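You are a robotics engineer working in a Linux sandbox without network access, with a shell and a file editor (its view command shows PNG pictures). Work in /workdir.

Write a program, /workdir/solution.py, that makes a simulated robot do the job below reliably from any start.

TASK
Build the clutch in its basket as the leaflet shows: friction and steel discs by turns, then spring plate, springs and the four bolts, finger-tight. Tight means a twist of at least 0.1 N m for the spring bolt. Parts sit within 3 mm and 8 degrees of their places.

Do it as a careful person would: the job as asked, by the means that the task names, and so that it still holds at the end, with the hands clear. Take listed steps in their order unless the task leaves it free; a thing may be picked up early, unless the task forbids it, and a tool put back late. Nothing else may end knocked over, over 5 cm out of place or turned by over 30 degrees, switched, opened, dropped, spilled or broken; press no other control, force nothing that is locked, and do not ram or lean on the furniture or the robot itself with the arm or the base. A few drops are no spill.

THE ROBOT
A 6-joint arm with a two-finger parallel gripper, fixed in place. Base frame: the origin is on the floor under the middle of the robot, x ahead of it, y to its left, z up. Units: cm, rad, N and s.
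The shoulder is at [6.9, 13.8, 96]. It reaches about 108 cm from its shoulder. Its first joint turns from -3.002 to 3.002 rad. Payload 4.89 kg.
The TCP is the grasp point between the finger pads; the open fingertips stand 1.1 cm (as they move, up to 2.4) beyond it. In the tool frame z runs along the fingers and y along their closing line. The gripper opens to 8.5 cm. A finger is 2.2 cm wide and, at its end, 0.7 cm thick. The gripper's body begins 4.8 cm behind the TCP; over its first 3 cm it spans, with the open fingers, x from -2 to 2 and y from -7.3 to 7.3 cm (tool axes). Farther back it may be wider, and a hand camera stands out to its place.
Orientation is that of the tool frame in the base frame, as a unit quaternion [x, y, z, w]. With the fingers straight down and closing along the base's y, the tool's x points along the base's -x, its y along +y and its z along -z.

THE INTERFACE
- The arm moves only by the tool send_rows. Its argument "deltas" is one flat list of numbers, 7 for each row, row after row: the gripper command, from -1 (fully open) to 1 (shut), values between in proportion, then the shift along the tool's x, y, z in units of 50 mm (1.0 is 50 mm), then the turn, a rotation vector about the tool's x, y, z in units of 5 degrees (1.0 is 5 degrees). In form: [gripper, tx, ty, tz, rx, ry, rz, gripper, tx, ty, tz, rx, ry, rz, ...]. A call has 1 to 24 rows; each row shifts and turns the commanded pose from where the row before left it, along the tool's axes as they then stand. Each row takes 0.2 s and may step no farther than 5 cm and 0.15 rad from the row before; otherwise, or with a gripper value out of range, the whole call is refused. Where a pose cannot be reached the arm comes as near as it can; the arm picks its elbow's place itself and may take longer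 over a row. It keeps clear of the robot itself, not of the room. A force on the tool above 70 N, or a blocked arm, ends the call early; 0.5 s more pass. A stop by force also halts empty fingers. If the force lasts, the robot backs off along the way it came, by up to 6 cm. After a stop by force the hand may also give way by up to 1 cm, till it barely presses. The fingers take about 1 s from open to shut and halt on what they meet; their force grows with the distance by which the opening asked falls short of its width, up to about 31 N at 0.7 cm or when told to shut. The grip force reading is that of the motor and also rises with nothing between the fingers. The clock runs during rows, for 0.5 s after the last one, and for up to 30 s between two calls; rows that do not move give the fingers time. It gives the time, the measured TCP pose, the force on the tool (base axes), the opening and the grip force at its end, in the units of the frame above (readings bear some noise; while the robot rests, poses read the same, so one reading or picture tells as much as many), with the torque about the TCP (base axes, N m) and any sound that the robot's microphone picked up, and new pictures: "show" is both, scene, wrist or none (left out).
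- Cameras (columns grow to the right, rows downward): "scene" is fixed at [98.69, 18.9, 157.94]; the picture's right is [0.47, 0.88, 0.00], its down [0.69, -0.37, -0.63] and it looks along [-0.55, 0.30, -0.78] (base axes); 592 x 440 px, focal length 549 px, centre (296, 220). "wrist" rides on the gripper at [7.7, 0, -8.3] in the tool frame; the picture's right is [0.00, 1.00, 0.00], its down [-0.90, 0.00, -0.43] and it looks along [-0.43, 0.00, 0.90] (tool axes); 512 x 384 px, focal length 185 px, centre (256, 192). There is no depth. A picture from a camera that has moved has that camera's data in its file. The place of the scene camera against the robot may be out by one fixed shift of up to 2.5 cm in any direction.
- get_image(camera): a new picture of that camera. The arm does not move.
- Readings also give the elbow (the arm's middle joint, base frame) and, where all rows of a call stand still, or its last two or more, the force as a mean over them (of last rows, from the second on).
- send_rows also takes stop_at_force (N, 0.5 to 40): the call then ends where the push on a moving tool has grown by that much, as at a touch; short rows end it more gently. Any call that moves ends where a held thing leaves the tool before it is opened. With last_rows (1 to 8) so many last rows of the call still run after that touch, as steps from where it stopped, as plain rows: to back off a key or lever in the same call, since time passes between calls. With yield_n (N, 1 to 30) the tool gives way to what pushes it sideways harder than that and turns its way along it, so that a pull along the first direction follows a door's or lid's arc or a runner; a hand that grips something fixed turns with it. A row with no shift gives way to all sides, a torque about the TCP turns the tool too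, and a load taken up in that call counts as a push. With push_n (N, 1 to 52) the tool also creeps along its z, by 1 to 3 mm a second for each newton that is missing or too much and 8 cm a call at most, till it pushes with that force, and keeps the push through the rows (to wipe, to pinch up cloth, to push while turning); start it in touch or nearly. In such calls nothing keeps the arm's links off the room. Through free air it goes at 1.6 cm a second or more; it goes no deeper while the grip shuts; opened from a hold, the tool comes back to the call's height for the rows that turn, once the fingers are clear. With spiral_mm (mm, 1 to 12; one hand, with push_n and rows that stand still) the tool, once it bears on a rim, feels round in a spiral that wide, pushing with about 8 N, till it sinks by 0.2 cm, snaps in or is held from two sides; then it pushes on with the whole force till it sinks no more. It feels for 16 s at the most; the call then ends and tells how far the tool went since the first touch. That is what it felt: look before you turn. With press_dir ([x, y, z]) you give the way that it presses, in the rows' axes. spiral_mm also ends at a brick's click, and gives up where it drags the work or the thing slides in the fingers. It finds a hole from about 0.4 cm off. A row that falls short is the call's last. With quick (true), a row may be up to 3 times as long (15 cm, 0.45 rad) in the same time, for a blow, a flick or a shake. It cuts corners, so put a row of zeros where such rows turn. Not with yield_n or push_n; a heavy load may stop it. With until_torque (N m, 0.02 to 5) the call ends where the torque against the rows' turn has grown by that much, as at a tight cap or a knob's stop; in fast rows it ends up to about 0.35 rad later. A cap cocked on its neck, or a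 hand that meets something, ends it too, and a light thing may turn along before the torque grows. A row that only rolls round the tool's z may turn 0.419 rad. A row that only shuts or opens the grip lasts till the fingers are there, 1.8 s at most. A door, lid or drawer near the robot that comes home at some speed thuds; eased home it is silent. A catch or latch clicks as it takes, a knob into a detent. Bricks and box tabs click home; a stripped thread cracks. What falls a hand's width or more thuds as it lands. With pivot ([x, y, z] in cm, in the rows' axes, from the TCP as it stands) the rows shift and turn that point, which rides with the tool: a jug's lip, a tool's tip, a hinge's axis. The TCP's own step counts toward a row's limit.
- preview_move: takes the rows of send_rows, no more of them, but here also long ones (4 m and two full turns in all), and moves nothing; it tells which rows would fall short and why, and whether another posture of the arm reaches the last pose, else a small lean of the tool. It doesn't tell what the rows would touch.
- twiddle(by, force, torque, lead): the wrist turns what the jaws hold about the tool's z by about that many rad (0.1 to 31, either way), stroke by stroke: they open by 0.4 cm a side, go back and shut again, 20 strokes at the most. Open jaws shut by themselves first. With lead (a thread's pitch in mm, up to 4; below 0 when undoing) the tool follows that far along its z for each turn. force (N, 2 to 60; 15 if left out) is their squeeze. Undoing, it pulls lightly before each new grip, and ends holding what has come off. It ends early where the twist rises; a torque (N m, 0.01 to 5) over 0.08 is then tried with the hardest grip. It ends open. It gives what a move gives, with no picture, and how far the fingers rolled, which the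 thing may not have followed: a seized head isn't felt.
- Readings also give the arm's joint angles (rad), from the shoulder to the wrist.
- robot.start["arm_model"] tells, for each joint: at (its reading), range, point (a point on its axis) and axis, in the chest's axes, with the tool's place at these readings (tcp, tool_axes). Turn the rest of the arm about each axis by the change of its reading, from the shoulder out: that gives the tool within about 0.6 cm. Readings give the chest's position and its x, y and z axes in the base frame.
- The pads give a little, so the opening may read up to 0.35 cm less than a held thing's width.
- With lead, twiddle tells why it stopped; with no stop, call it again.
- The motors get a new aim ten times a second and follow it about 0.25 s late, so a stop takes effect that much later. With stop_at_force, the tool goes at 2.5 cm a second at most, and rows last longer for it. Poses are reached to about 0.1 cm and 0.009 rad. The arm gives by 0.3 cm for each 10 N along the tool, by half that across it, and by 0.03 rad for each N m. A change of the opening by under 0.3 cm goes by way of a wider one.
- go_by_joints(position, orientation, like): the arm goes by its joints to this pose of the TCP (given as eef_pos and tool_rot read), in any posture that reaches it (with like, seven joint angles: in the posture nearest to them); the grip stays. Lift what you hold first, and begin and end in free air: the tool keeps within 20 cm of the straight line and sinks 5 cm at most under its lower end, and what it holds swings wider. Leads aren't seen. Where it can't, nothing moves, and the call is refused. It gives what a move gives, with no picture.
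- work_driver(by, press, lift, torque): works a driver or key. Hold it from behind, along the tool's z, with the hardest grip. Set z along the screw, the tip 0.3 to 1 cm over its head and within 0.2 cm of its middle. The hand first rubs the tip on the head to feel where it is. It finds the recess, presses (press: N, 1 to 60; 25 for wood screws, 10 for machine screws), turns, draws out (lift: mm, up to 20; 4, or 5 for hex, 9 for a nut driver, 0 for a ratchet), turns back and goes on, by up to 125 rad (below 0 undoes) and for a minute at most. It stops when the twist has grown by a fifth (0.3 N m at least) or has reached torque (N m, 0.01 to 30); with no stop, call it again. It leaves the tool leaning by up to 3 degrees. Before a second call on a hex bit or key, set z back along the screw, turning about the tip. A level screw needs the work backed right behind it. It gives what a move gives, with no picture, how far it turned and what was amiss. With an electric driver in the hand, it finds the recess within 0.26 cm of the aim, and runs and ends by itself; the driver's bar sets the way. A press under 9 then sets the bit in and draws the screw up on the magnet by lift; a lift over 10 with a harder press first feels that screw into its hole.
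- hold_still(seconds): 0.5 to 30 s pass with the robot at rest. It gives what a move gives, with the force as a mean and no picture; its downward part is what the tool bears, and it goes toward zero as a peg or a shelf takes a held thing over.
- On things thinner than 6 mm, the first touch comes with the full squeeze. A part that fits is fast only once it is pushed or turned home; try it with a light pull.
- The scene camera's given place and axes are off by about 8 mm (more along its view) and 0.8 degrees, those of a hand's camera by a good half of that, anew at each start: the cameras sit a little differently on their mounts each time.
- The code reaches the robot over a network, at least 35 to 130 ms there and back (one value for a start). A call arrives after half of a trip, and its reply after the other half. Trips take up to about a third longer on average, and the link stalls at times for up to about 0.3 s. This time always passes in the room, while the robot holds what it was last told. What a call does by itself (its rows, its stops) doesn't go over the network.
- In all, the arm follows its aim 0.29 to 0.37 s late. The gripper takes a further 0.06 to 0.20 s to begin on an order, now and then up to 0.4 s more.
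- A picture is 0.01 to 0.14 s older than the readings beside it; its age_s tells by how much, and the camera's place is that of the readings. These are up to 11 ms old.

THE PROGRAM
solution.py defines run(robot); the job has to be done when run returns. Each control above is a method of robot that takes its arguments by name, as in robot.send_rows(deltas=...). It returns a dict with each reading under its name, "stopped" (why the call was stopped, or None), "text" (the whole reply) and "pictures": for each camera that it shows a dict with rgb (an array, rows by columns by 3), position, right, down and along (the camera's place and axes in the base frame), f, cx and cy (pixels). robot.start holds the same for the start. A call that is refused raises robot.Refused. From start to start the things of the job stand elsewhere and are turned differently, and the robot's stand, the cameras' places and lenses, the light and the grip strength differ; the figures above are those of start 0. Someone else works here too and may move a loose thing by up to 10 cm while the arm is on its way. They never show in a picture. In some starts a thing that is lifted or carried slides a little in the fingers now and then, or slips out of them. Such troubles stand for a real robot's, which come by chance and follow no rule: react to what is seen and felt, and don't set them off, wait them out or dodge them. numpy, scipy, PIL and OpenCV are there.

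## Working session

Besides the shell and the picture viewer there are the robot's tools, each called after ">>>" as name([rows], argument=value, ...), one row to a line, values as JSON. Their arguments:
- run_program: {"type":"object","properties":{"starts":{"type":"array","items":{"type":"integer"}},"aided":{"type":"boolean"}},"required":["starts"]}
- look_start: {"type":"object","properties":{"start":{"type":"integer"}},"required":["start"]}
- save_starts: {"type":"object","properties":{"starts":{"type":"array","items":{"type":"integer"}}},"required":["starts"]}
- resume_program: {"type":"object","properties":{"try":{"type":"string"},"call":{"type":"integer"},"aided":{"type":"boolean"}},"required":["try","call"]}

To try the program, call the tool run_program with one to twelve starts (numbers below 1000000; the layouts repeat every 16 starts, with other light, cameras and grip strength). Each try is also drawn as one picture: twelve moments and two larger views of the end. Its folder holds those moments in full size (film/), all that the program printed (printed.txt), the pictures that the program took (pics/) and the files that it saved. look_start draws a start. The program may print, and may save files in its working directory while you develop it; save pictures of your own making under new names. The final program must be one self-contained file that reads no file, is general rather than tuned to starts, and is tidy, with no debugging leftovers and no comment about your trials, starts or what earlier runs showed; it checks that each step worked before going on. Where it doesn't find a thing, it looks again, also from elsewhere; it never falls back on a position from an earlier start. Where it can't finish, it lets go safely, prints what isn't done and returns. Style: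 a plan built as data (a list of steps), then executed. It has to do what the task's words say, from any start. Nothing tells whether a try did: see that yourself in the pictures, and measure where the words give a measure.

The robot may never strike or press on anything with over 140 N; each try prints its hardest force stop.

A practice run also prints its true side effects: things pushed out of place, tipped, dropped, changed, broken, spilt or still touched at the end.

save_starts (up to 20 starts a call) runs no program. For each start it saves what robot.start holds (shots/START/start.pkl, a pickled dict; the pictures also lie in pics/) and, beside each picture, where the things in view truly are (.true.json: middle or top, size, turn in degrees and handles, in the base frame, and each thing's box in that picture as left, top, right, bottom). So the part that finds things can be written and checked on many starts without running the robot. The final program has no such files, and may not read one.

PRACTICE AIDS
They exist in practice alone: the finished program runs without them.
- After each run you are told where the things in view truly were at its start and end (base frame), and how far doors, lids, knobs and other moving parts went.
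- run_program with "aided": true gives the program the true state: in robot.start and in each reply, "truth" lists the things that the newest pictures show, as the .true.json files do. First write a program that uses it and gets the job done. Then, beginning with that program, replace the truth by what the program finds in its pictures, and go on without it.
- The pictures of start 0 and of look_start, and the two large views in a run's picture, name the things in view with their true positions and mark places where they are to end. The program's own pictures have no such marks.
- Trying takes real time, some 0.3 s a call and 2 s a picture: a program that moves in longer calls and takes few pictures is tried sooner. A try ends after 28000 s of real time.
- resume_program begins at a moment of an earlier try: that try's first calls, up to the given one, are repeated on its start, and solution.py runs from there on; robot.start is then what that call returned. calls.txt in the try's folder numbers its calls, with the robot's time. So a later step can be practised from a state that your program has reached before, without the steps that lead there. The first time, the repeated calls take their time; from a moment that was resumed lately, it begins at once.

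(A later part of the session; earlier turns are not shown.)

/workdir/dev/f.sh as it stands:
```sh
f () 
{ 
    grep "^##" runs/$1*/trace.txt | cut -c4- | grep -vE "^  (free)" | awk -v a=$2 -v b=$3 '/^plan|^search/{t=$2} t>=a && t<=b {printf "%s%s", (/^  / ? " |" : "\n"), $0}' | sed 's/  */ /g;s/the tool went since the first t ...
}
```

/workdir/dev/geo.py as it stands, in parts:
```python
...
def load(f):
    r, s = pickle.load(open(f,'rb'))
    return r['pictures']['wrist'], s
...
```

```bash
cd /workdir && cp dev/final_040.py solution.py; . dev/f.sh; f 041_start111 340 600 380; echo; python3 - <<'E'
import json,glob,numpy as np
for f in sorted(glob.glob('runs/040_start111/pics/*.json')):
    if 'true' in f: continue
    d=json.load(open(f))
    n=int(f.split('/')[-1][:3])
    if 245<=n<=270: print(f[-15:],{k:(np.round(v,2).tolist() if isinstance(v,list) else v) for k,v in d.items() if k in('time_s','time','position','along','right')})
E
f 041_start117 500 1400 420
```

```text
plan 345.0 plate [19.2 -1.5 1.9] basket 1.9 w 2.2 | took [-0.04 -0.03 -0.03] 2.17 | in hand [ 0.01 -0.13 -0.07] [ 0.3 -0. -0.1] 0.82 2.17 | lowered 1.51 [-1.0, -0.7, -1.7] | press {} [] | lowered 1.44 [-5.6, -1.4, 9.5] | press {'sp': 3} [': [-0.12, 0.03, -1.53]'] | lowered -0.1 [0.0, -0.5, 0.6] | looks 1.0 97 | stack 0.0
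plan 378.1 spring [ 4.5 -10.4 1.2] basket 0.1 w 1.65 | refit spring [-0.01 0.02 -0. ] tilt 0 0.0 share 0.81 1.01
plan 385.8 spring [ 4.5 -10.4 1.2] basket 0.1 w 1.65 | took [ 0.02 0. -0.06] 1.65 | in hand [-0.01 -0. -0. ] [-0. 0. 0.] 0.92 1.65 | lowered -0.01 [-1.8, 0.6, 0.1] | looks 1.0 97
plan 407.1 spring [ 9.9 -9.8 1.2] basket 0.1 w 1.65 | refit spring [-0.01 0.02 -0.01] tilt 0 0.0 share 0.76 0.97
plan 414.8 spring [ 9.9 -9.8 1.2] basket 0.1 w 1.65 | took [-0.1 0.09 0.06] 1.69 | in hand [-0.12 0. -0. ] [-0. 0. -0.] 0.71 1.69 | lowered 0.84 [2.9, 1.5, -1.1] | press {} [] | lowered 0.17 [4.0, 1.2, 1.0] | looks 1.0 97
plan 440.9 spring [ -2.3 -15.1 3.1] basket 0.1 w 1.65 | refit spring [-0.03 0. -0. ] tilt 0 0.0 share 0.8 0.98
plan 449.1 spring [ -2.3 -15.1 3.1] basket 0.1 w 1.65 | took [-0.01 -0.11 0.03] 1.68 | in hand [-0.01 0. -0. ] [-0. 0. -0.] 0.97 1.68 | lowered -0.03 [-0.4, -1.0, 3.9] | looks 1.0 97
plan 473.9 spring [ -4.4 -10.5 0.8] rest 15.1 w 1.65 lean 35 44 tilt 11 [] | refit spring [-0.02 0.02 -0. ] tilt 90 90.0 share 0.8 0.85
plan 486.2 spring [ -4.4 -10.5 0.8] rest 15.1 w 1.65 lean 35 44 tilt 11 [] | took [-0.02 0.08 -0.06] 1.68 | in hand [-0.01 -0. -0.02] [ 0. -0. 0.] 0.65 1.68
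plan 517.0 spring [-20.7 -6.7 1.8] basket 0.1 w 1.65 | refit spring [ 0.23 -0.12 0.01] tilt 0 0.0 share 0.81 1.03
plan 529.0 spring [-20.4 -6.8 1.9] basket 0.1 w 1.65 | took [ 0. -0.05 0.01] 1.6 | in hand [-0.19 0. 0. ] [-0. 0. -0.] 0.59 1.6 | lowered 2.29 [0.2, -0.4, 0.1] | press {} [] | lowered 1.82 [3.0, 1.9, 0.1] | press {'sp': 3} [': [0.22, -0.02, 0.0]'] | lowered -0.19 [-1.8, 0.8, -0.2] | looks 1.0 97
plan 561.6 bolt [ -2.4 -20.1 1.9] basket 0.2 w 1.33 | refit bolt [-0.03 0.01 0. ] tilt 0 0.0 share 0.84 1.02
plan 570.1 bolt [ -2.4 -20.1 1.9] basket 0.1 w 1.33 | took [ 0.14 -0.07 0.02] 1.37 | in hand [ 0.03 -0. -0. ] [0. 0. 0.] 0.46 1.37 | lowered 0.12 [1.6, -0.9, 0.0] | press {} [] | lowered -0.01 [2.5, -1.3, -0.7] | tw 653.6 [44.81, 64.79, 85.48] 19.024 7 | tw 717.5 [44.82, 64.82, 85.11] 15.708 6 | tw 745.3 [44.83, 64.86, 85.01] 5.271 3 | snug 43.9 1.22 [0.01, -0.0, 0.14, 0.29] | 

/250_wrist.json {'position': [43.4, 63.41, 95.32], 'right': [-0.71, 0.71, 0.0], 'along': [0.3, 0.31, -0.9]}
/251_wrist.json {'position': [41.4, 50.7, 95.24], 'right': [-1.0, -0.0, 0.0], 'along': [-0.01, 0.43, -0.9]}
/252_wrist.json {'position': [60.99, 50.89, 91.07], 'right': [-1.0, -0.0, -0.0], 'along': [0.0, 0.43, -0.9]}
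/253_wrist.json {'position': [52.89, 45.27, 89.57], 'right': [-1.0, -0.0, 0.0], 'along': [-0.0, 0.43, -0.9]}
/261_wrist.json {'position': [46.44, 59.3, 96.01], 'right': [-0.71, -0.71, -0.0], 'along': [-0.31, 0.31, -0.9]}
/268_wrist.json {'position': [42.03, 63.25, 95.41], 'right': [-0.71, -0.71, 0.01], 'along': [-0.31, 0.3, -0.9]}
/269_wrist.json {'position': [32.81, 46.11, 90.67], 'right': [-1.0, -0.0, 0.0], 'along': [-0.0, 0.43, -0.9]}
/270_wrist.json {'position': [47.8, 46.01, 91.04], 'right': [-1.0, 0.0, 0.0], 'along': [-0.0, 0.43, -0.9]}

search 534.0 {'friction': 0, 'steel': 0, 'plate': 0, 'spring': 0, 'bolt': 4} []
plan 534.0 bolt [ -5.8 -24.5 1.2] basket 0.0 w 1.33 | refit bolt [ 0.03 0.07 -0.01] tilt 0 0.0 share 0.86 1.09
plan 547.0 bolt [ -5.7 -24.4 1.2] basket 0.0 w 1.33 | took [ 0.04 -0.12 -0.01] 1.21 | in hand [ 0.09 0. -0. ] [-0. 0. 0.] 0.43 1.21 | lowered 0.49 [1.0, 0.9, -0.3] | press {} [] | lowered 0.48 [-0.4, 0.0, 7.2] | press {'sp': 3} [': [-0.17, 0.09, -0.48]'] | lowered -0.04 [0.3, 1.3, 0.8] | tw 633.3 [44.86, 74.76, 85.24] 19.024 7 | tw 694.3 [44.87, 74.86, 84.99] 15.708 6 | tw 718.3 [44.83, 74.86, 84.96] 2.269 3 TQ | snu
plan 738.5 bolt [ 0.6 -25.7 1.2] basket 0.0 w 1.33 | refit bolt [0.04 0.06 0. ] tilt 0 0.0 share 0.86 1.03
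plan 747.1 bolt [ 0.6 -25.6 1.2] basket 0.0 w 1.33 | took [-0.07 -0.04 0.05] 1.2 | in hand [ 0.05 0. -0. ] [-0. 0. -0.] 0.54 1.2 | lowered 0.46 [-1.5, 0.1, 0.1] | press {} [] | lowered 0.37 [-2.9, -0.4, 5.0] | press {'sp': 3} [': [-0.11, -0.03, -0.38]'] | lowered -0.01 [0.0, 0.5, -0.2] | tw 831.8 [41.23, 74.86, 85.34] 19.024 7 | tw 891.5 [41.2, 74.81, 85.2] 15.708 6 | tw 925.9 [41.19, 74.82, 85.03] 2.269 4 TQ | snug 
plan 942.5 bolt [ 8.7 -23.7 1. ] rest 22.4 w 1.9 lean 5 51 tilt 54 [] | refit bolt [ 0.03 0.07 -0.01] tilt 110 110.0 share 0.78 0.93
plan 958.6 bolt [ 8.7 -23.6 1. ] rest 22.4 w 1.9 lean 5 51 tilt 54 [] | took [-0.04 -0.02 0.01] 1.88 | in hand [ 0.02 -0. -0.08] [-0. 0. -0.] 0.46 1.88
plan 983.4 bolt [ 19.4 -17.6 1.4] hole 17.4 w 1.9 lean 13 60 tilt 0 [] | refit bolt [ 0.16 0.01 -0.01] tilt 60 60.2 share 0.73 0.92
plan 1002.9 bolt [ 19.6 -17.6 1.4] hole 19.2 w 1.9 lean 13 60 tilt 0 [] | took [-0.13 -0.03 -0.05] 1.88 | in hand [-0.01 0. -0.03] [-0. -0. 0.] 0.58 1.88 | lowered 0.59 [0.6, -0.5, -0.2] | press {} [] | lowered 0.59 [-2.6, 0.6, 2.1] | press {'sp': 3} [': [1.08, -0.41, -0.59]'] | lowered 0.0 [0.3, 1.4, 1.3]
plan 1030.0 bolt [ 8.6 -16.9 1.9] basket 0.2 w 1.33 | refit bolt [0.08 0.08 0. ] tilt 0 0.0 share 0.82 1.03
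plan 1041.0 bolt [ 8.7 -16.8 1.9] basket 0.2 w 1.33 | took [ 0.03 -0.08 -0.03] 1.17 | in hand [-0.01 -0. 0. ] [-0. -0. 0.] 0.4 1.17 | lowered 0.44 [-0.6, 0.2, -0.9] | press {} [] | lowered -0.11 [-2.7, 3.1, -0.3] | tw 1121.0 [41.18, 71.15, 85.24] 19.024 7 | tw 1181.7 [41.18, 71.09, 85.04] 15.708 6 | tw 1206.9 [41.2, 71.11, 84.89] 2.269 3 TQ | snug 35.9 1.29 [0.12, 0.28] | tight 0.275 0.04 | looks 1.0 97
plan 1228.7 bolt [ -0.2 -22.6 1. ] rest 22.4 w 1.9 lean 5 51 tilt 54 [] | refit bolt [0.05 0.03 0.01] tilt 110 110.0 share 0.71 0.88
plan 1240.7 bolt [ -0.1 -22.5 1. ] rest 22.4 w 1.9 lean 5 51 tilt 54 [] | took [ 0.07 -0.04 0.08] 1.87 | in hand [-0.03 0. 0.12] [-0. 0. 0.] 0.41 1.87
plan 1266.3 bolt [-19.2 -12. 1.4] hole 16.5 w 1.9 lean 45 15 tilt 0 [] | refit bolt [0.14 0.16 0.01] tilt 60 60.2 share 0.77 1.01
plan 1284.3 bolt [-19.1 -11.8 1.4] hole 16.6 w 1.9 lean 45 15 tilt 0 [] | took [-0.02 0.02 0.01] 1.9 | in hand [-0.1 0. -0.03] [ 0. 0. -0.] 0.41 1.9 | lowered 0.63 [-0.4, -0.2, 0.1] | press {} [] | lowered 0.62 [-1.1, -0.5, 3.5] | press {'sp': 3} [': [-0.02, 0.13, -0.01]'] | lowered 0.62 [-2.5, -0.6, 3.8] | press {} [] | lowered 0.62 [-0.4, -0.2, 4.9] | press {'sp': 5} [': [0.43, -0.33, -0.01]'] | lowered 0.62 [1.1, 
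plan 1352.4 bolt [ -5.9 -18.3 2.5] basket 0.0 w 1.33 | refit bolt [0.08 0.13 0.6 ] tilt 0 0.0 share 0.79 0.91
plan 1360.6 bolt [ -5.8 -18.2 3.1] basket 0.0 w 1.33 | took [0.08 0. 0.06] 1.38 | in hand [-0.05 0. 0. ] [-0. -0. -0.] 0.36 1.38 | lowered 0.12 [-0.6, 1.5, 0.0] | press {} [] | lowered 0.0 [-3.6, 1.0, 6.4] | tw 1440.6 [44.84, 71.1, 85.53] 19.024 7 | tw 1503.1 [44.82, 71.11, 85.31] 15.708 6 | tw 1539.5 [44.88, 71.07, 85.11] 3.84 4 TQ | snug 35.7 1.28 [0.24] | tight 0.235 0.12 | looks 1.0 97
```

```bash
cd /workdir; cmp solution.py dev/final_040.py && echo same; cat runs/040_start111/pics/270_wrist.json; echo; python3 - <<'E'
import json,glob,numpy as np
for f in sorted(glob.glob('runs/040_start111/pics/*.json')):
    if 'true' in f: continue
    d=json.load(open(f))
    n=int(f.split('/')[-1][:3])
    if 268<=n<=375: print(f[-14:-11],np.round(d['position'],1).tolist(),np.round(d['along'],2).tolist())
E
awk '$1=="send" && $2>472 && $2<520 || ($1=="##" && p) || ($1=="picture" && p) {print} {if ($1=="send") p=($2>472 && $2<520)}' runs/041_start111/trace.txt | cut -c1-150; awk '$2>485 && $2<600' runs/040_start111/calls.txt | awk '{printf "%s:%s ",$1,$2}'
```

```text
same
{"position": [47.8, 46.01, 91.04], "right": [-1.0, 0.0002, 0.0029], "down": [0.0014, 0.9032, 0.4293], "along": [-0.0026, 0.4293, -0.9032], "f": 185.0, "cx": 256.0, "cy": 192.0, "age_s": 0.095}
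268 [42.0, 63.2, 95.4] [-0.31, 0.3, -0.9]
269 [32.8, 46.1, 90.7] [-0.0, 0.43, -0.9]
270 [47.8, 46.0, 91.0] [-0.0, 0.43, -0.9]
272 [40.6, 40.0, 89.6] [-0.0, 0.43, -0.9]
278 [35.5, 55.1, 95.9] [0.3, 0.31, -0.9]
291 [39.9, 59.8, 95.1] [0.3, 0.31, -0.9]
292 [48.2, 49.9, 92.7] [-0.01, 0.43, -0.9]
293 [29.5, 50.7, 91.3] [-0.01, 0.43, -0.9]
294 [43.1, 61.3, 92.6] [-0.41, 0.1, -0.9]
302 [18.5, 58.3, 91.6] [0.48, -0.25, -0.84]
310 [46.1, 60.1, 95.2] [-0.38, 0.2, -0.9]
311 [14.1, 58.5, 96.6] [0.2, 0.38, -0.9]
313 [25.8, 44.2, 96.3] [-0.13, 0.4, -0.91]
314 [36.7, 58.4, 96.2] [0.41, 0.12, -0.9]
315 [40.1, 40.4, 96.2] [0.17, 0.39, -0.9]
316 [56.3, 40.4, 96.3] [-0.21, 0.37, -0.9]
317 [52.9, 57.6, 96.3] [-0.41, 0.11, -0.9]
318 [68.8, 47.1, 96.3] [-0.25, 0.35, -0.9]
319 [68.0, 54.7, 94.7] [0.29, 0.52, -0.8]
320 [30.2, 54.3, 90.8] [-0.0, 0.43, -0.9]
321 [13.6, 54.1, 90.5] [-0.0, 0.43, -0.9]
323 [22.4, 48.6, 90.0] [-0.0, 0.43, -0.9]
330 [50.4, 55.4, 95.9] [-0.31, 0.31, -0.9]
336 [45.8, 59.4, 95.3] [-0.31, 0.3, -0.9]
337 [32.2, 40.6, 90.6] [-0.01, 0.43, -0.9]
338 [48.6, 41.1, 90.9] [-0.0, 0.43, -0.9]
340 [40.8, 35.1, 89.4] [-0.01, 0.43, -0.9]
347 [44.2, 56.8, 96.2] [-0.0, 0.43, -0.9]
send 472.3 [40.91 61.03 86.49] [41.01, 60.89, 86.32] [0.1, -0.8, 0.2] 2.33 2.36  
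send 473.9 [45.12 65.37 87.02] [45.25, 65.37, 86.94] [-0.9, -0.2, 1.2] 2.33 2.36  
picture 57 473.9
##   looks 1.0 97
## plan 473.9 spring [ -4.4 -10.5   0.8] rest 15.1 w 1.65 lean 35 44 tilt 11 []
send 479.3 [48.39 58.15 84.52] [48.39, 58.21, 84.43] [0.3, 0.3, 0.0] 2.3499999999999996 2.36  
picture 58 479.3
send 482.3 [29.24 57.86 82.52] [29.13, 58.21, 82.25] [0.5, 0.0, -0.3] 2.3499999999999996 2.36  
picture 59 482.3
send 486.2 [35.68 63.4  84.52] [35.72, 63.29, 84.84] [-0.2, 0.4, 0.2] 2.3499999999999996 2.36  
picture 60 486.2
##   free 89.6 -0.03 0.8
##   refit spring [-0.02  0.02 -0.  ] tilt 90 90.0 share 0.8 0.85
## plan 486.2 spring [ -4.4 -10.5   0.8] rest 15.1 w 1.65 lean 35 44 tilt 11 []
send 494.1 [38.6  51.51 81.63] [38.55, 51.39, 81.45] [-0.2, 0.6, 0.0] 3.1499999999999995 3.15  
send 495.2 [38.58 51.48 81.58] [38.65, 51.57, 81.52] [-0.3, -0.5, 0.8] 3.1499999999999995 3.15  
send 498.1 [38.58 51.48 76.84] [38.79, 51.58, 76.91] [-0.5, -0.2, 0.6] 3.1499999999999995 3.15  
send 499.2 [38.45 51.43 76.83] [38.58, 51.59, 76.84] [0.0, 0.2, -0.1] 3.1499999999999995 3.15  
send 500.8 [38.45 51.43 76.83] [38.58, 51.59, 76.84] [-0.1, 0.0, -0.1] 0.0 1.68  
##   took [-0.02  0.08 -0.06] 1.68
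send 502.1 [38.45 51.43 78.83] [38.6, 51.39, 78.77] [-0.5, -0.1, 0.1] 0.0 1.68  
send 507.6 [24.24 56.26 84.19] [24.45, 56.4, 84.48] [-0.3, 0.4, 0.1] 0.0 1.68  
send 508.9 [24.24 56.26 80.83] [24.72, 56.26, 81.15] [-0.3, 1.0, 0.0] 0.0 1.68  
picture 61 508.9
##   in hand [-0.01 -0.   -0.02] [ 0. -0.  0.] 0.65 1.68
send 510.7 [24.22 56.26 77.85] [23.94, 56.36, 77.85] [0.3, 1.3, 0.3] 0.0 1.68  
send 511.8 [24.14 56.3  77.85] [24.05, 56.38, 77.74] [0.0, -0.2, 0.4] 0.0 1.68  
send 513.0 [24.26 56.22 77.92] [24.19, 56.21, 77.83] [0.5, -0.2, -0.3] 0.0 1.68  
send 514.4 [24.26 56.22 77.04] [24.05, 56.23, 77.37] [-0.1, -1.0, 1.1] 0.0 1.68 stopped in row 4: the force on the tool changed by as much as was aske
send 515.7 [24.05 56.23 77.37] [24.05, 56.23, 77.37] [0.1, -0.5, 0.2] 2.33 2.37  
send 517.0 [24.05 56.23 80.37] [24.05, 56.23, 80.46] [-0.2, 0.6, -0.2] 2.33 2.37  
## plan 517.0 spring [-20.7  -6.7   1.8] basket 0.1 w 1.65 lean 0 0 tilt 0 []
246:485.7 247:486.8 248:488.1 249:489.7 250:494.9 251:497.8 252:501.8 253:509.0 254:511.9 255:513.1 256:514.6 257:515.9 258:521.5 259:522.4 260:523.9 261:525.0 262:526.1 263:529.4 264:530.7 265:532.1 266:533.6 267:536.3 268:539.9 269:542.2 270:545.8 271:548.3 272:550.8 273:553.2 274:555.3 275:558.2 276:567.7 277:570.5 278:573.4 279:574.8 280:575.9 281:578.1 282:579.2 283:580.7 284:582.0 285:585.2 286:586.7 287:587.8 288:591.2 289:592.9 290:594.2 291:595.8 292:598.6 
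```

```bash
cd /workdir && cmp solution.py dev/final_040.py && echo same && wc -l solution.py src/*.py && ls | head -80
```

```text
same
  2086 solution.py
    31 src/05_dev.py
   197 src/10_core.py
    49 src/15_hand.py
   204 src/20_arm.py
   258 src/30_rings.py
    53 src/35_basket.py
   176 src/40_small.py
    71 src/45_flat.py
   134 src/50_scene.py
   174 src/55_stock.py
    58 src/60_survey.py
   245 src/70_plan.py
   272 src/80_job.py
   223 src/90_main.py
  4231 total
dev
m0.png
m1.png
m2.png
m3.png
pics
runs
shots
solution.py
src
start0
```

```bash
cd /workdir && cat src/80_job.py
```

```text
# ---------------------------------------------------------------- handling parts

SAFE_HEIGHT = 10.3

# Where the hand camera looks when parts are sought again: x, y and yaw in the scene's frame.
ROUNDS = [[(-30, -2, -0.5), (-20, -16, 0.3), (-6, -4, -1.3), (-4, -20, -0.4), (10, -20, 0.5), (5, -4, 1.3),
           (22, -14, 0.6), (27, -3, -0.4)],
          [(33, -14, -0.6), (24, 0, 0.7), (14, -22, -0.8), (4, -10, 0.0), (0, 3, 1.5), (-9, -20, 0.9),
           (-8, 0, -1.5), (-22, 0, 0.6), (-32, -14, -0.3)]]


class Job:
    """The arm, the scene and the move under way; `held` is the held part's pose in the tool frame."""

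    def __init__(self, robot):
        self.arm = Arm(robot)
        self.scene = self.move = self.held = None
        self.stale = False  # whether things may lie elsewhere than the scene says
        self.rounds = self.most_seen = self.plate_lifts = 0

    # ---- getting about and looking

    def travel(self, goal, **options):
        """Goes to a pose, crossing the bench with everything above the tallest part."""
        arm, hanging = self.arm, tip_reach(0)
        for pose in [arm.aim] + arm.line(arm.aim, goal, 1000)[::-3]:
            points, radii = arm.body(pose, max(arm.width, arm.opening))
            hanging = max(hanging, pose.p[2] - (points[:, 2] - radii).min())
            if self.held:
                load = pose @ self.held
                hanging = max(hanging, pose.p[2] - load.p[2] + lowest(self.move.part.kind, load))
        height = max([self.scene.z + SAFE_HEIGHT] + [part.top() + 1.3 for part in self.scene.loose])
        arm.go(*arm.route(goal, height + hanging), **options)

    def look(self, goal):
        self.travel(goal, rest=2, show="wrist")
        return self.arm.picture()

    def look_at(self, point, yaw, aside=0.0, heights=(8.5, 10.5, 13.0)):
        """A picture of a point, from the lowest of the heights that leaves the hand room."""
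        arm, solids = self.arm, self.scene.solids() + self.scene.fence()
        for height in heights:
            goal = arm.viewpoint(point, self.scene.z + height, yaw, aside=aside)
            if crowding(*arm.body(goal, arm.opening), solids)[0] > 1.8:
                break
        return self.look(goal)

    def search(self):
        """Looks the bench over again, each time from other places, and once more if a part has gone missing."""
        scene, views = self.scene, []
        self.arm.opening = OPEN
        for _ in ROUNDS:
            shift = 2.5 * heading(2.4 * self.rounds)
            views += [self.look_at(scene.frame(shift + [x, y, 1]), scene.frame.yaw - PI / 2 + yaw, heights=[14.0])
                      for x, y, yaw in ROUNDS[self.rounds % len(ROUNDS)]]
            self.rounds += 1
            take_stock(scene, views)
            LOG('search', self.arm.reading['time'], {k: sum(p.kind == k for p in scene.loose) for k in STOCK}, [(p.kind, scene.frame.inv()(p.pose.p).round(1), round(math.degrees(p.pose.tilt))) for p in scene.strays()])  # DEV
            if len(scene.loose + scene.fitted) >= self.most_seen:
                break
        self.stale, self.most_seen = False, max(self.most_seen, len(scene.loose + scene.fitted))

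    def above(self, move):
        """The gripping pose, raised until the fingers are over the part and its neighbours."""
        part, tool = move.part, move.tool
        top = max(part.top() + 0.8, self.scene.z + 5.0)
        return self.arm.within_reach(tool.raised(top - tool(finger_points(2.0))[:, 2].min()))

    def inspect(self, move):
        """Looks closely at the part from two or three sides and updates its pose."""
        part, tool = move.part, move.tool
        self.arm.opening = move.grip.opening
        yaw, upright = bearing(tool.R[:, 0]), tool.axis[2] < -0.95
        side = math.copysign(0.6, (part.pose.p - self.arm.aim.p) @ tool.R[:, 1])
        sights = [(0, side)] + [(0, -side)] * (part.kind in SMALL or not upright) + [(1.3, side)] * (not upright)
        views = [self.look_at(part.pose.p, yaw + angle, aside) for angle, aside in sights]
        if upright:
            views.append(self.look(self.above(move)))
        pose, seen = refit(self.scene, views, part)
        if not seen:
            self.stale = True
            raise Trouble(f"the {NAMES[part.kind]} is not where it was")
        part.pose = pose

    # ---- choosing what to take

    def choose(self, parts, kind):
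        """The best move of one of the parts: to a clear basket if it is of this kind, else out of the way."""
        arm, scene, moves = self.arm, self.scene, []

        def handiness(part):
            return len(lying_on(scene, part)), part.pose.tilt > 0.3, norm(part.pose.p - scene.frame.p)

        for part in sorted(parts, key=handiness):
            due = part.kind == kind and all(stray is part for stray in scene.strays())
            goals = rest_goals(arm, scene, part) + (basket_goals(scene, kind) if due else [])
            move = Planner(arm, scene, part).move(goals)
            if move and move.cost < 5 and not move.blockers:
                return move
            moves += [move] if move else []
        return min(moves, key=lambda move: move.cost + 16 * len(move.blockers), default=None)

    def next_move(self, kind):
        """Plans, looks at the part in question and plans again with what was seen."""
        scene = self.scene
        if self.stale or not scene.loose_of(kind):
            self.search()
        parts, inspected, wedged = scene.strays() or scene.loose_of(kind), [], []
        if not parts and kind in DISCS and self.plate_lifts < 3:
            # A disc may lie hidden under the plate.
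            parts, self.plate_lifts = scene.loose_of("plate"), self.plate_lifts + 1
        for _ in range(10):
            move = self.choose(parts, kind)
            if not move:
                break
            LOG('plan', self.arm.reading['time'], move.part.kind, scene.frame.inv()(move.part.pose.p).round(1), move.goal.use, round(move.cost, 1), 'w', move.grip.width, 'lean', round(math.degrees(math.acos(min(1, -move.tool.axis[2])))), round(math.degrees(math.acos(min(1, -(move.goal.pose @ move.grip.pose).axis[2])))), 'tilt', round(math.degrees(move.goal.pose.tilt)), [b.kind for b in move.blockers])  # DEV
            blockers = [part for part in move.blockers if part not in wedged]
            if blockers:
                # Small parts that are in each other's way are nudged apart by the fingers.
                parts, wedged = blockers, wedged + [move.part] * (move.part.kind in SMALL)
            elif move.part in inspected:
                return move
            else:
                self.inspect(move)
                parts, inspected = [move.part], inspected + [move.part]
        self.stale = True
        raise Trouble(f"no {NAMES[kind]} can be taken")

    # ---- taking, carrying and letting go

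    def widest_opening(self, move):
        """The fingers open wider than the grip needs where that brings them no nearer to anything else."""
        openings, solids = move.grip.opening + np.array([0.0, 0.4, 0.8]), self.scene.solids(move.part)
        gaps = np.array([crowding(*self.arm.body(move.tool, opening), solids)[0] for opening in openings])
        return float(openings[gaps > min(0.3, gaps[0] - 0.03)].max())

    def take(self, move):
        """Grips the part and lifts it."""
        arm, grip, tool, over = self.arm, move.grip, move.tool, self.above(move)
        arm.opening = self.widest_opening(move)
        self.travel(over, rest=2)
        arm.settle(over, across=0.1, upward=0.3, tries=3)
        stopped = arm.move(tool.moved(arm.aim.p - over.p), step=0.45, stop_at_force=4)
        if stopped and arm.pose.p[2] > tool.p[2] + 0.3:
            self.scene.misses.append(tool)
            raise Trouble(f"the fingers met something above the {NAMES[move.part.kind]}")
        arm.settle(tool, across=0.2, upward=0.08, tries=2)
        arm.set_grip(grip.width - grip.squeeze)
        LOG('  took', (arm.pose.p - tool.p).round(2), arm.width)  # DEV
        self.move = move
        self.check_hold()
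        self.held = arm.pose.inv() @ move.start
        self.held.p[1] = grip.pose.inv().p[1]
        self.scene.loose.remove(move.part)
        arm.go(arm.within_reach(arm.aim.raised(2.0)), step=0.7)

    def holds(self):
        return abs(self.arm.width - self.move.grip.width) < self.move.grip.slack

    def check_hold(self):
        if not self.holds():
            raise Trouble(f"the {NAMES[self.move.part.kind]} is not held as it should be")

    def measure_hold(self, view):
        """Finds how the part really sits in the fingers, where it may have slid."""
        self.check_hold()
        kind, pose = self.move.part.kind, view.tool @ self.held
        if kind in SMALL:
            blots = blots_of(self.scene, [view], Part(kind, pose), in_hand=True)
            blots[0].free = cv2.erode(blots[0].free, np.ones((3, 5), np.uint8))
            fitted, share = fit_blots(blots, pose, (0.1, 1e-5, 1e-5, 1e-5, 1e-5, 1e-5), axes=view.tool.R)
            fitted = fitted if share > 0.25 else pose
        else:
            fitted, share = fit_flat([view], kind, pose, (0.08, 0.08, 0.05, 0.02, 0.02), known=True)
            if share < 0.7:
                loose = fit_flat([view], kind, pose, (0.5, 0.5, 0.3, 0.15, 0.15))
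                fitted, share = loose if loose[1] > share + 0.1 else (fitted, share)
                fitted = fitted.spun(-round(wrap(fitted.yaw - pose.yaw) / PITCH[kind]) * PITCH[kind])
            if share < 0.35:
                raise Trouble(f"the {NAMES[kind]} has shifted in the fingers")
        change = pose.inv() @ fitted  # DEV
        LOG('  in hand', change.p.round(2), np.degrees(rotvec_of(change.R)).round(1), round(share, 2), self.arm.width)  # DEV
        self.held = view.tool.inv() @ fitted

    def poise(self, pose, rise):
        """Brings the held part to a pose, measuring it again on the way down from `rise` above."""
        arm = self.arm
        self.measure_hold(self.look(arm.within_reach(pose.raised(rise) @ self.held.inv())))
        tools = [pose.raised(more) @ self.held.inv() for more in (0.0, 0.25, 0.5)]
        tool = next((t for t in tools if crowding(*arm.body(t, arm.width), self.scene.fixtures())[0] > 0.1), None)
        if not tool or not arm.reach.allows(tool, 0.2):
            raise Trouble(f"the {NAMES[self.move.part.kind]} sits askew in the fingers")
        arm.go(tool, step=1.2, rest=2)
        arm.settle(tool, self.held.p, upward=0.2)

    def height_over(self, z):
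        return self.arm.pose(self.held.p)[2] - z

    def lower(self, z, force=4.0):
        """Lowers the held part until it touches or its origin is at z."""
        self.arm.move(self.arm.aim.raised(-self.height_over(z)), step=0.25, stop_at_force=force)

    def feel_in(self, z, force, slack=0.3):
        """Lowers the held part to z, feeling for the way where it meets a rim; gives the height that is left."""
        self.lower(z - 0.2)
        for spiral in ({}, {"spiral_mm": 3}, {}, {"spiral_mm": 5}, {}):
            LOG('  lowered', round(self.height_over(z), 2), self.arm.reading['force'])  # DEV
            if self.height_over(z) < slack:
                break
            self.check_hold()
            self.arm.press(force, **spiral)
            LOG('  press', spiral, [l for l in self.arm.reading['text'].splitlines() if 'first touch' in l])  # DEV
        return self.height_over(z)

    def release(self):
        """Opens the fingers and lifts them clear; gives the part's pose as it was let go."""
        arm, pose = self.arm, self.arm.pose @ self.held
        self.check_hold()
        self.held = None
        arm.set_grip(arm.width + 0.65)
        arm.go(arm.within_reach(arm.aim.raised(3.0)), step=1.0)
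        return pose

    def put_down(self, goal):
        """Leaves the held part at a goal outside the basket."""
        scene, kind = self.scene, self.move.part.kind
        if goal.use == "hole":
            self.poise(goal.pose.raised(0.9), 2.0)
            self.feel_in(goal.pose.p[2], 4, 0.25)
        else:
            self.poise(goal.pose.raised(0.6), 3.0)
            self.lower(goal.pose.p[2] - 0.3, 3.0)
        pose = self.release()
        scene.loose.append(Part(kind, at_rest(scene, kind, pose.raised(-0.65 * (goal.use == "hole")))))
        self.stale |= kind == "plate" and sum(part.kind in DISCS for part in scene.loose + scene.fitted) < 7

    def fetch(self, kind):
        """Ends with a part of this kind in a grip that is fit for the basket; gives its goal there."""
        for _ in range(8):
            SAVE(self)  # DEV
            self.take(self.next_move(kind))
            if self.move.goal.use == "basket":
                return self.move.goal.pose
            self.put_down(self.move.goal)
        raise Trouble(f"no {NAMES[kind]} could be brought into a good grip")

    def free_hand(self):
        """Sets down what is still held, opens the fingers and rises clear of the work."""
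        arm, scene = self.arm, self.scene
        if not scene:
            return
        if self.held and self.holds():
            part = Part(self.move.part.kind, arm.pose @ self.held)
            goals = rest_goals(arm, scene, part) + (dump_goals(arm, scene, part) if part.kind in SMALL else [])
            tools = [(goal.cost, goal.pose @ self.held.inv()) for goal in goals if goal.use == "rest"]
            planner = Planner(arm, scene, part)
            tool = planner.cheapest([(cost, t, t) for cost, t in tools], arm.width + 0.7)[1] or self.move.tool
            self.travel(arm.within_reach(tool.raised(4)))
            arm.move(tool.raised(-0.5), step=0.4, stop_at_force=3)
        self.stale |= self.held is not None
        self.held = None
        if arm.opening < arm.width + 0.1 or arm.opening < 1.0:
            arm.set_grip(max(arm.width + 0.7, 2.0))
        arm.move(arm.within_reach(arm.aim.raised(2.0)), step=0.7)
        arm.move(arm.within_reach(arm.aim.at_height(max(arm.aim.p[2], scene.z + SAFE_HEIGHT + 3))), step=2.5)

    def withdraw(self):
        self.free_hand()
        self.arm.opening = OPEN
        self.arm.go(self.arm.within_reach(self.arm.aim.raised(10.0)))
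```

```bash
cd /workdir && cat src/20_arm.py src/90_main.py
```

```text
# ---------------------------------------------------------------- the arm

OPEN = 8.5
ROLL_LIMIT = 2.98


class Reach:
    """Closed-form reach and wrist roll of the arm, from the robot's own model."""

    def __init__(self, start):
        model = start["arm_model"]
        point, side = np.array(model["point"], float), np.array(model["axis"][1], float)
        self.shoulder = point[0] + start["chest position"]
        out = np.cross(side, UP)
        flat = (point - point[0]) @ np.array([out, UP]).T
        self.offset = float((point[5] - point[0]) @ side)
        self.span = norm(flat[3] - flat[1]) + norm(flat[4] - flat[3])
        axis5, axis6 = np.array(model["axis"][5], float), np.array(model["axis"][6], float)
        self.wrist = abs(float((point[6] - point[4]) @ axis5))
        self.hand = float((np.array(model["tcp"]) - point[5]) @ axis6)

    def solve(self, pose):
        """Spare reach in cm, the first joint's angle and the last joint's angle."""
        centre = pose.p - self.hand * pose.axis - self.shoulder
        base = bearing(centre) - math.asin(min(1.0, self.offset / max(norm(centre[:2]), 1e-6)))
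        side = heading(base + PI / 2)
        inward = unit(np.cross(side, pose.axis))
        spare = self.span - norm(centre - self.offset * side + self.wrist * inward)
        x = pose.R[:, 0]
        return spare, base, math.atan2(np.cross(inward, x) @ pose.axis, inward @ x)

    def wrist_points(self, pose):
        """Where the wrist's housings are for a tool pose."""
        side = heading(self.solve(pose)[1] + PI / 2)
        centre, inward = pose.p - self.hand * pose.axis, self.wrist * unit(np.cross(side, pose.axis))
        return centre + np.array([0 * side, inward, inward - self.offset * side])

    def allows(self, pose, spare=0.5):
        left, _, roll = self.solve(pose)
        return left >= spare and abs(roll) <= ROLL_LIMIT


class Arm:
    """Motion, grip and pictures on top of the robot's controls."""

    def __init__(self, robot):
        self.robot = robot
        self.reading = robot.start
        self.reach = Reach(robot.start)
        self.aim = self.pose
        self.opening = OPEN
        self.mount = self.pose.inv() @ View(robot.start["pictures"]["wrist"]).given
        self.fix = Pose()
        self.gains = np.ones(3, np.float32)

    @property
    def pose(self):
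        return Pose(self.reading["eef_pos"], Rotation.from_quat(self.reading["tool_rot"]).as_matrix())

    @property
    def width(self):
        return float(self.reading["gripper_width"])

    @property
    def twist(self):
        """The torque about the vertical in N m."""
        return float(self.reading["wrist_torque"][2])

    @property
    def eye(self):
        """The hand camera in the tool frame."""
        return self.mount @ self.fix

    def body(self, pose, width):
        """Spheres that cover the fingers, the hand, its camera and the wrist, as (centres, radii)."""
        camera = self.eye([0, 0, -1.3])
        balls = np.array([[0, 0, -11, 4.3], [0, 0, -15, 4.4], [0, 0, -20, 5.0], [-4.2, 0, -12, 3.0], [*camera, 2.3],
                          [*(camera + [3.5, 0, -13]) / 2, 1.3]])
        fingers = finger_points(round(width, 1))
        centres = np.vstack([pose(fingers), pose(balls[:, :3]), self.reach.wrist_points(pose)])
        return centres, np.r_[np.zeros(len(fingers)), balls[:, 3], [7.0] * 3]

    def line(self, start, goal, step):
        """Poses along a straight line; the wrist rolls the way round that its joint allows."""
        parts = []
        for pose in (start, goal):
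            lean = swing(-UP, pose.axis)
            _, base, roll = self.reach.solve(pose)
            yaw = bearing((turn(-lean) @ pose.R)[:, 0])
            near = PI + base - roll
            parts.append((lean, near + wrap(yaw - near)))
        (lean0, yaw0), (lean1, yaw1) = parts
        angle = norm(lean1 - lean0) + abs(yaw1 - yaw0)
        count = max(1, math.ceil(norm(goal.p - start.p) / step), math.ceil(angle / 0.14))
        return [Pose(start.p + t * (goal.p - start.p),
                     turn(lean0 + t * (lean1 - lean0)) @ fingers_down(yaw0 + t * (yaw1 - yaw0)))
                for t in np.arange(1, count + 1) / count]

    def send(self, poses, show=None, **options):
        """Runs through the poses; tells why the robot stopped early, if it did."""
        for first in range(0, len(poses), 24):
            deltas, last = [], self.aim
            for pose in poses[first:first + 24]:
                step = last.inv() @ pose
                deltas += [1 - 2 * self.opening / OPEN, *(step.p / 5), *(rotvec_of(step.R) / math.radians(5))]
                last = pose
            if show and first + 24 >= len(poses):
                options["show"] = show
            self.reading = self.robot.send_rows(deltas=[float(v) for v in deltas], **options)
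            self.aim = last
            TRACE('send', self.reading['time'], self.aim.p.round(2), self.reading['eef_pos'], self.reading['force'], self.opening, self.width, self.reading['stopped'] or '', self.reading.get('sound', ''))  # DEV
            if self.reading["stopped"] or norm(self.pose.p - last.p) > 1.2:
                self.aim = self.pose
                return self.reading["stopped"] or "fell short"
        return None

    def move(self, *goals, step=4.5, rest=0, **options):
        """Straight lines through the goals; `rest` still rows let the arm come to a halt."""
        poses, last = [], self.aim
        for goal in goals:
            if poses:
                poses.append(last)
            poses += self.line(last, goal, step)
            last = goal
        return self.send(poses + [last] * rest, **options)

    def go(self, *goals, **options):
        """A move through free air, which has to arrive."""
        stopped = self.move(*goals, **options)
        if stopped:
            raise Trouble("the arm was stopped: " + stopped)
        off = self.aim.inv() @ self.pose
        if norm(off.p) > 0.22 or norm(rotvec_of(off.R)) > 0.02:
            TRACE('resync', off.p.round(2), rotvec_of(off.R).round(3))  # DEV
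            self.aim = self.pose

    def press(self, force, poses=None, **options):
        """Pushes along the fingers with a steady force while running through the poses."""
        self.send(poses or [self.aim] * 3, push_n=force, **options)
        self.aim = self.pose

    def twiddle(self, angle, lead, torque):
        """Turns the held screw stroke by stroke; gives the angle and whether it stopped early."""
        self.reading = self.robot.twiddle(by=angle, force=15, torque=torque, lead=lead)
        self.aim, self.opening = self.pose, self.width
        LOG('  twiddle', self.reading['time'], self.reading['eef_pos'], self.reading.get('fingers rolled'), self.reading.get('strokes'), self.reading['stopped'], self.reading.get('sound'))  # DEV
        return abs(float(self.reading.get("fingers rolled", 0))), bool(self.reading["stopped"])

    def route(self, goal, height):
        """Corners of a way to the goal: up to the height, across and down."""
        start = self.aim
        if norm(goal.p[:2] - start.p[:2]) < 0.5 and norm(rotvec_of(start.R.T @ goal.R)) < 0.1:
            return [goal]
        corners = [self.within_reach(start.at_height(height))] if start.p[2] < height - 0.5 else []
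        if goal.p[2] < height - 0.5:
            corners.append(self.within_reach(goal.at_height(height)))
        return corners + [goal]

    def within_reach(self, pose):
        """The pose, drawn towards the shoulder as far as the arm needs."""
        inward = -heading(bearing(pose.p - self.reach.shoulder))
        return pose.moved(inward * max(0.0, 0.4 - self.reach.solve(pose)[0]) * 1.1)

    def settle(self, goal, point=(0, 0, 0), across=0.06, upward=0.12, tries=7):
        """Corrects until a point that rides with the tool is where the goal pose puts it."""
        for count in range(tries + 1):
            error = goal(point) - self.pose(point)
            slack = 1 + 0.1 * count
            if count == tries or (norm(error[:2]) < across * slack and abs(error[2]) < upward * slack):
                break
            self.send([self.aim.moved(0.7 * error)] * 2)
        TRACE('settled', count, error.round(3))  # DEV
        return error

    def set_grip(self, opening, **options):
        self.opening = float(np.clip(opening, 0.0, OPEN))
        self.send([self.aim], **options)

    def picture(self, camera="wrist"):
        pictures = self.reading.get("pictures") or {}
        if camera not in pictures:
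            pictures = self.robot.get_image(camera=camera)["pictures"]
        if camera != "wrist":
            return View(pictures[camera])
        view = View(pictures[camera], self.fix, self.width)
        view.rgb, view.tool = view.rgb * self.gains, self.pose
        view.free = hand_mask(view)
        KEEP(pictures[camera], self)  # DEV
        self.reading = dict(self.reading, pictures={})
        return view

    def viewpoint(self, target, height, yaw, lean=0.0, aside=0.0):
        """A tool pose at this height with the target in the clear part of the hand camera's picture."""
        for share in np.arange(0, 0.8, 0.1):
            outward = heading(bearing(target - self.reach.shoulder))
            R = turn(share * np.cross(-UP, outward)) @ fingers_down(yaw, lean)
            eye, sight = R @ self.eye.p, R @ unit([-0.12, aside, 1])
            pose = Pose(target - sight * (target[2] - height - eye[2]) / sight[2] - eye, R)
            if self.reach.solve(pose)[0] > 1.0:
                break
        roll = self.reach.solve(pose)[2]
        return self.within_reach(pose.spun(np.clip(roll, -2.8, 2.8) - roll))


# ---------------------------------------------------------------- the steps

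BOLT_PITCH_MM, THREAD_START, THREAD_ANGLE = 1.1, 0.72, 40.0
HEAD_TOP, HEAD_GRIP = 1.1, 0.24  # heights on a bolt: its top, and the fingertips in the firmest grip
LEAST_TWIST, GOOD_TWIST, FIRM_TWIST = 0.125, 0.16, 0.2  # N m


def find_work(job):
    job.scene, views = survey(job.arm)
    take_stock(job.scene, views)
    job.most_seen = len(job.scene.loose)
    LOG('stock', {k: sum(p.kind == k for p in job.scene.loose) for k in STOCK})  # DEV


def next_seat(scene, kind):
    """The next part of this kind as it is to sit in the basket."""
    pose = basket_goals(scene, kind)[0].pose
    stack = scene.z + FLOOR + sum(THICKNESS.get(part.kind, 0) for part in scene.fitted)
    return Part(kind, pose.at_height(scene.z + POST_TOP if kind == "bolt" else stack + lowest(kind, pose)))


def looks_fitted(job, seat):
    """Whether the hand camera sees the part's colour at its seat."""
    scene, kind = job.scene, seat.kind
    view = job.look_at(seat.pose.p, bearing(job.arm.aim.R[:, 0]), heights=[13.0])
    radius, height = {"spring": (0.7, 1.15), "bolt": (0.75, 0.2)}.get(kind, (4.65, 0.0))
    points = seat.pose(radius * heading(repeated(97, [0])) + height * UP)
    pixels = view.project(points)
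    if kind in SMALL:
        share = np.mean(view.sample(tint(view, kind), pixels) > 0)
    else:
        pixels = pixels[view.sees(pixels) & ~scene.hider(None, seat.pose.p)(view, points)]
        brown = np.mean(chroma(view.sample(view.rgb, pixels))[0] > 0.25)
        share = brown if kind == "friction" else 1 - 2 * brown
    LOG('  looks', round(share, 2), len(pixels))  # DEV
    return share > 0.6


def press_stack(job, top):
    """Feels for the top of the stack on both sides of the hub and works a hanging disc home."""
    arm, scene, width = job.arm, job.scene, 8.25
    arm.opening = width
    starts = [Pose(scene.frame([0, 0, WALL_TOP + 1.0 + tip_reach(width)]), fingers_down(scene.frame.yaw + k * PI / 2))
              for k in range(4)]
    start = max(filter(arm.reach.allows, starts), key=lambda pose: pose.R[:, 0] @ arm.aim.R[:, 0])
    job.travel(start.raised(3.5), rest=2)
    if arm.move(start, step=0.5, stop_at_force=4):
        arm.go(start.raised(3.5), step=1.0)
        return False
    arm.settle(start, across=0.08, upward=0.3, tries=4)
    target = max(top, scene.z + 4.75) + tip_reach(width)
    for wiggle in (0.05, 0.1, 0.15, 0):
        arm.move(arm.aim.at_height(target - 0.2), step=0.3, stop_at_force=4)
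        LOG('  stack', round(arm.pose.p[2] - target, 2))  # DEV
        seated = arm.pose.p[2] < target + 0.22
        if seated or not wiggle:
            break
        arm.press(5, [arm.aim.spun(wiggle * k) for k in (0.5, 1, 0.5, 0, -0.5, -1, -0.5, 0)])
    arm.go(arm.aim.at_height(scene.z + SAFE_HEIGHT + tip_reach(0)), step=2.5)
    return seated


def lay_disc(job, seat):
    """Lowers a disc past the posts until its tabs or teeth are engaged, and lets it sink onto the stack."""
    job.poise(job.fetch(seat.kind), 2.7)
    job.lower(job.scene.z + HUB_TOP, 3.0)
    job.release()


def slide_on(job, seat):
    """Brings the plate or a spring down over the posts."""
    goal = job.fetch(seat.kind)
    job.poise(goal.at_height(job.scene.z + POST_TOP + 0.35 + lowest(seat.kind, goal)), 1.5)
    if job.feel_in(seat.pose.p[2], 8) > 0.38:
        raise Trouble(f"the {NAMES[seat.kind]} does not slide onto its place")
    job.release()


def screw_in(job, seat):
    """Sets a bolt into its post and turns it tight."""
    goal, z = job.fetch(seat.kind), seat.pose.p[2]
    job.poise(goal.at_height(z + 0.35 + lowest(seat.kind, goal)), 1.5)
    left = job.feel_in(z + THREAD_START, 6, 0.06)
    if left > 0.28 or norm((job.arm.pose(job.held.p) - seat.pose.p)[:2]) > 0.55:
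        raise Trouble("the bolt does not enter its post")
    SAVE(job)  # DEV
    held, job.held = job.held, None
    tighten(job, seat, held)


def head_height(job, seat):
    """Feels with shut fingers how far a bolt's head stands above its seat."""
    arm, width = job.arm, 0.4
    target = seat.pose.p[2] + HEAD_TOP + tip_reach(width)
    arm.go(arm.aim.at_height(target + 1.8), step=1.0)
    arm.set_grip(width)
    arm.move(arm.aim.at_height(target - 0.6), step=0.25, stop_at_force=3)
    height = arm.pose.p[2] - target
    arm.go(arm.aim.raised(2.5), step=1.0)
    return height


def snug(arm, tool):
    """Turns the bolt on with the hardest grip until it is firm or its head pries the fingers open; gives the twist."""
    flats_back = math.ceil(max(0.0, arm.reach.solve(tool)[2] - 0.3) / (PI / 3))
    tool, arm.opening = tool.spun(-flats_back * PI / 3), GRIPS["bolt"][0].opening
    arm.go(tool.raised(1.8), step=0.7, rest=3)
    arm.move(tool, step=0.3, stop_at_force=3)
    arm.settle(tool, across=0.12, upward=0.04, tries=4)
    arm.set_grip(0.0)
    twists = [0.0]
    for enough in [GOOD_TWIST] * 18 + [LEAST_TWIST] * 18:
        before = arm.twist
        arm.send([arm.aim.spun(0.07)])
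        twists.append((before + arm.twist) / 2)
        if arm.width < 1.0 or twists[-1] > FIRM_TWIST or twists[-2] > max(enough, twists[-1]):
            break
    LOG('  snug', arm.reading['grasp_force'], arm.width, np.round(twists[1:], 2).tolist())  # DEV
    arm.set_grip(GRIPS["bolt"][0].opening)
    return max(twists)


def tighten(job, seat, held):
    """Runs the bolt between the fingers down its thread, tightens it and checks that its head is on the post."""
    arm, job.stale = job.arm, True
    start, home, angle = arm.pose.p[2], seat.pose.p[2] + held.p[2] + 0.05, 0.0
    for _ in range(5):
        rolled, stopped = arm.twiddle(min(THREAD_ANGLE - angle, 31), BOLT_PITCH_MM, FIRM_TWIST)
        if arm.width < 1.0:
            raise Trouble("the fingers have lost the bolt's head")
        angle += rolled
        height = max(home, start - angle / (2 * PI) * BOLT_PITCH_MM / 10)
        arm.settle(arm.aim.at_height(height), across=0.2, upward=0.07, tries=3)
        if stopped or angle > THREAD_ANGLE - 1:
            break
    tool, height = arm.pose, head_height(job, seat)
    if abs(height) > THREAD_START / 2:
        raise Trouble("the bolt does not screw home")
    twist = snug(arm, tool.at_height(seat.pose.p[2] + height + HEAD_GRIP + tip_reach(GRIPS["bolt"][0].width)))
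    LOG('  tight', round(twist, 3), round(height, 2))  # DEV
    if twist < LEAST_TWIST:
        raise Trouble("the bolt does not come tight")
    job.stale = False


def retighten(job, seat):
    """Takes a bolt that already stands in its post between the fingers and turns it tight."""
    arm, grip = job.arm, GRIPS["bolt"][0]
    options = [(0.0, start @ grip.pose, start) for start in symmetries(seat)]
    start = Planner(arm, job.scene, seat).cheapest(options, grip.opening)[1]
    if not start:
        raise Trouble("the bolt in the post cannot be reached")
    tool, arm.opening = start @ grip.pose, grip.opening
    job.travel(tool.raised(3.0), rest=2)
    arm.settle(tool.raised(3.0), upward=0.3)
    height = head_height(job, seat)
    LOG('  stands', round(height, 2))  # DEV
    if not -0.4 < height < THREAD_START + 0.3:
        screw_in(job, seat)
        return
    arm.set_grip(grip.opening)
    arm.move(arm.aim.at_height(tool.p[2] + height), step=0.3, stop_at_force=3)
    arm.settle(tool.raised(max(height, 0.05)), across=0.2, upward=0.07, tries=3)
    tighten(job, seat, grip.pose.inv())


def feels_fitted(job, seat):
    return seat.kind in SMALL or press_stack(job, seat.pose.p[2])


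def fit_part(job, kind, insert):
    """Fits the next part of a kind, unless one that got away has already found the seat."""
    seat = next_seat(job.scene, kind)
    seen = job.stale and looks_fitted(job, seat)
    if seen and kind == "bolt":
        retighten(job, seat)
    elif not (seen and feels_fitted(job, seat)):
        if seen:
            job.search()
            if not job.scene.strays():
                raise Trouble(f"the {NAMES[kind]} hangs above its place")
        insert(job, seat)
        if not (looks_fitted(job, seat) and feels_fitted(job, seat)):
            job.stale = True
            raise Trouble(f"the {NAMES[kind]} is not in its place")
    job.scene.fitted.append(seat)


# Each step: what it is called, its action and the action's arguments.
PLAN = [
    ("find the work", find_work, ()),
    *[(f"{NAMES[kind]} (layer {k + 1})", fit_part, (kind, lay_disc)) for k, kind in enumerate((DISCS * 4)[:7])],
    ("spring plate", fit_part, ("plate", slide_on)),
    *[(f"spring {k + 1}", fit_part, ("spring", slide_on)) for k in range(4)],
    *[(f"bolt {k + 1}", fit_part, ("bolt", screw_in)) for k in range(4)],
]


def carry_out(job, name, action, arguments):
    """Tries a step until it is done, looking the bench over again when a second go fails too."""
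    for attempt in range(7):
        try:
            if attempt:
                job.free_hand()
            action(job, *arguments)
            return True
        except Exception as trouble:
            print(f"{name}: {trouble}")
            TRACE('## trouble:', trouble)  # DEV
            if not isinstance(trouble, Trouble): import traceback; print(traceback.format_exc())  # DEV
            job.stale |= attempt > 0
    return False


def run(robot):
    job, steps = Job(robot), list(PLAN)
    if RESUME: job = LOAD(robot); steps = steps[len(job.scene.fitted) + 1:]  # DEV
    while steps and carry_out(job, *steps[0]):
        steps.pop(0)
    carry_out(job, "clearing the hand", Job.withdraw, ())
    print("Not done: " + ", ".join(name for name, _, _ in steps) if steps else "The clutch is built.")
```

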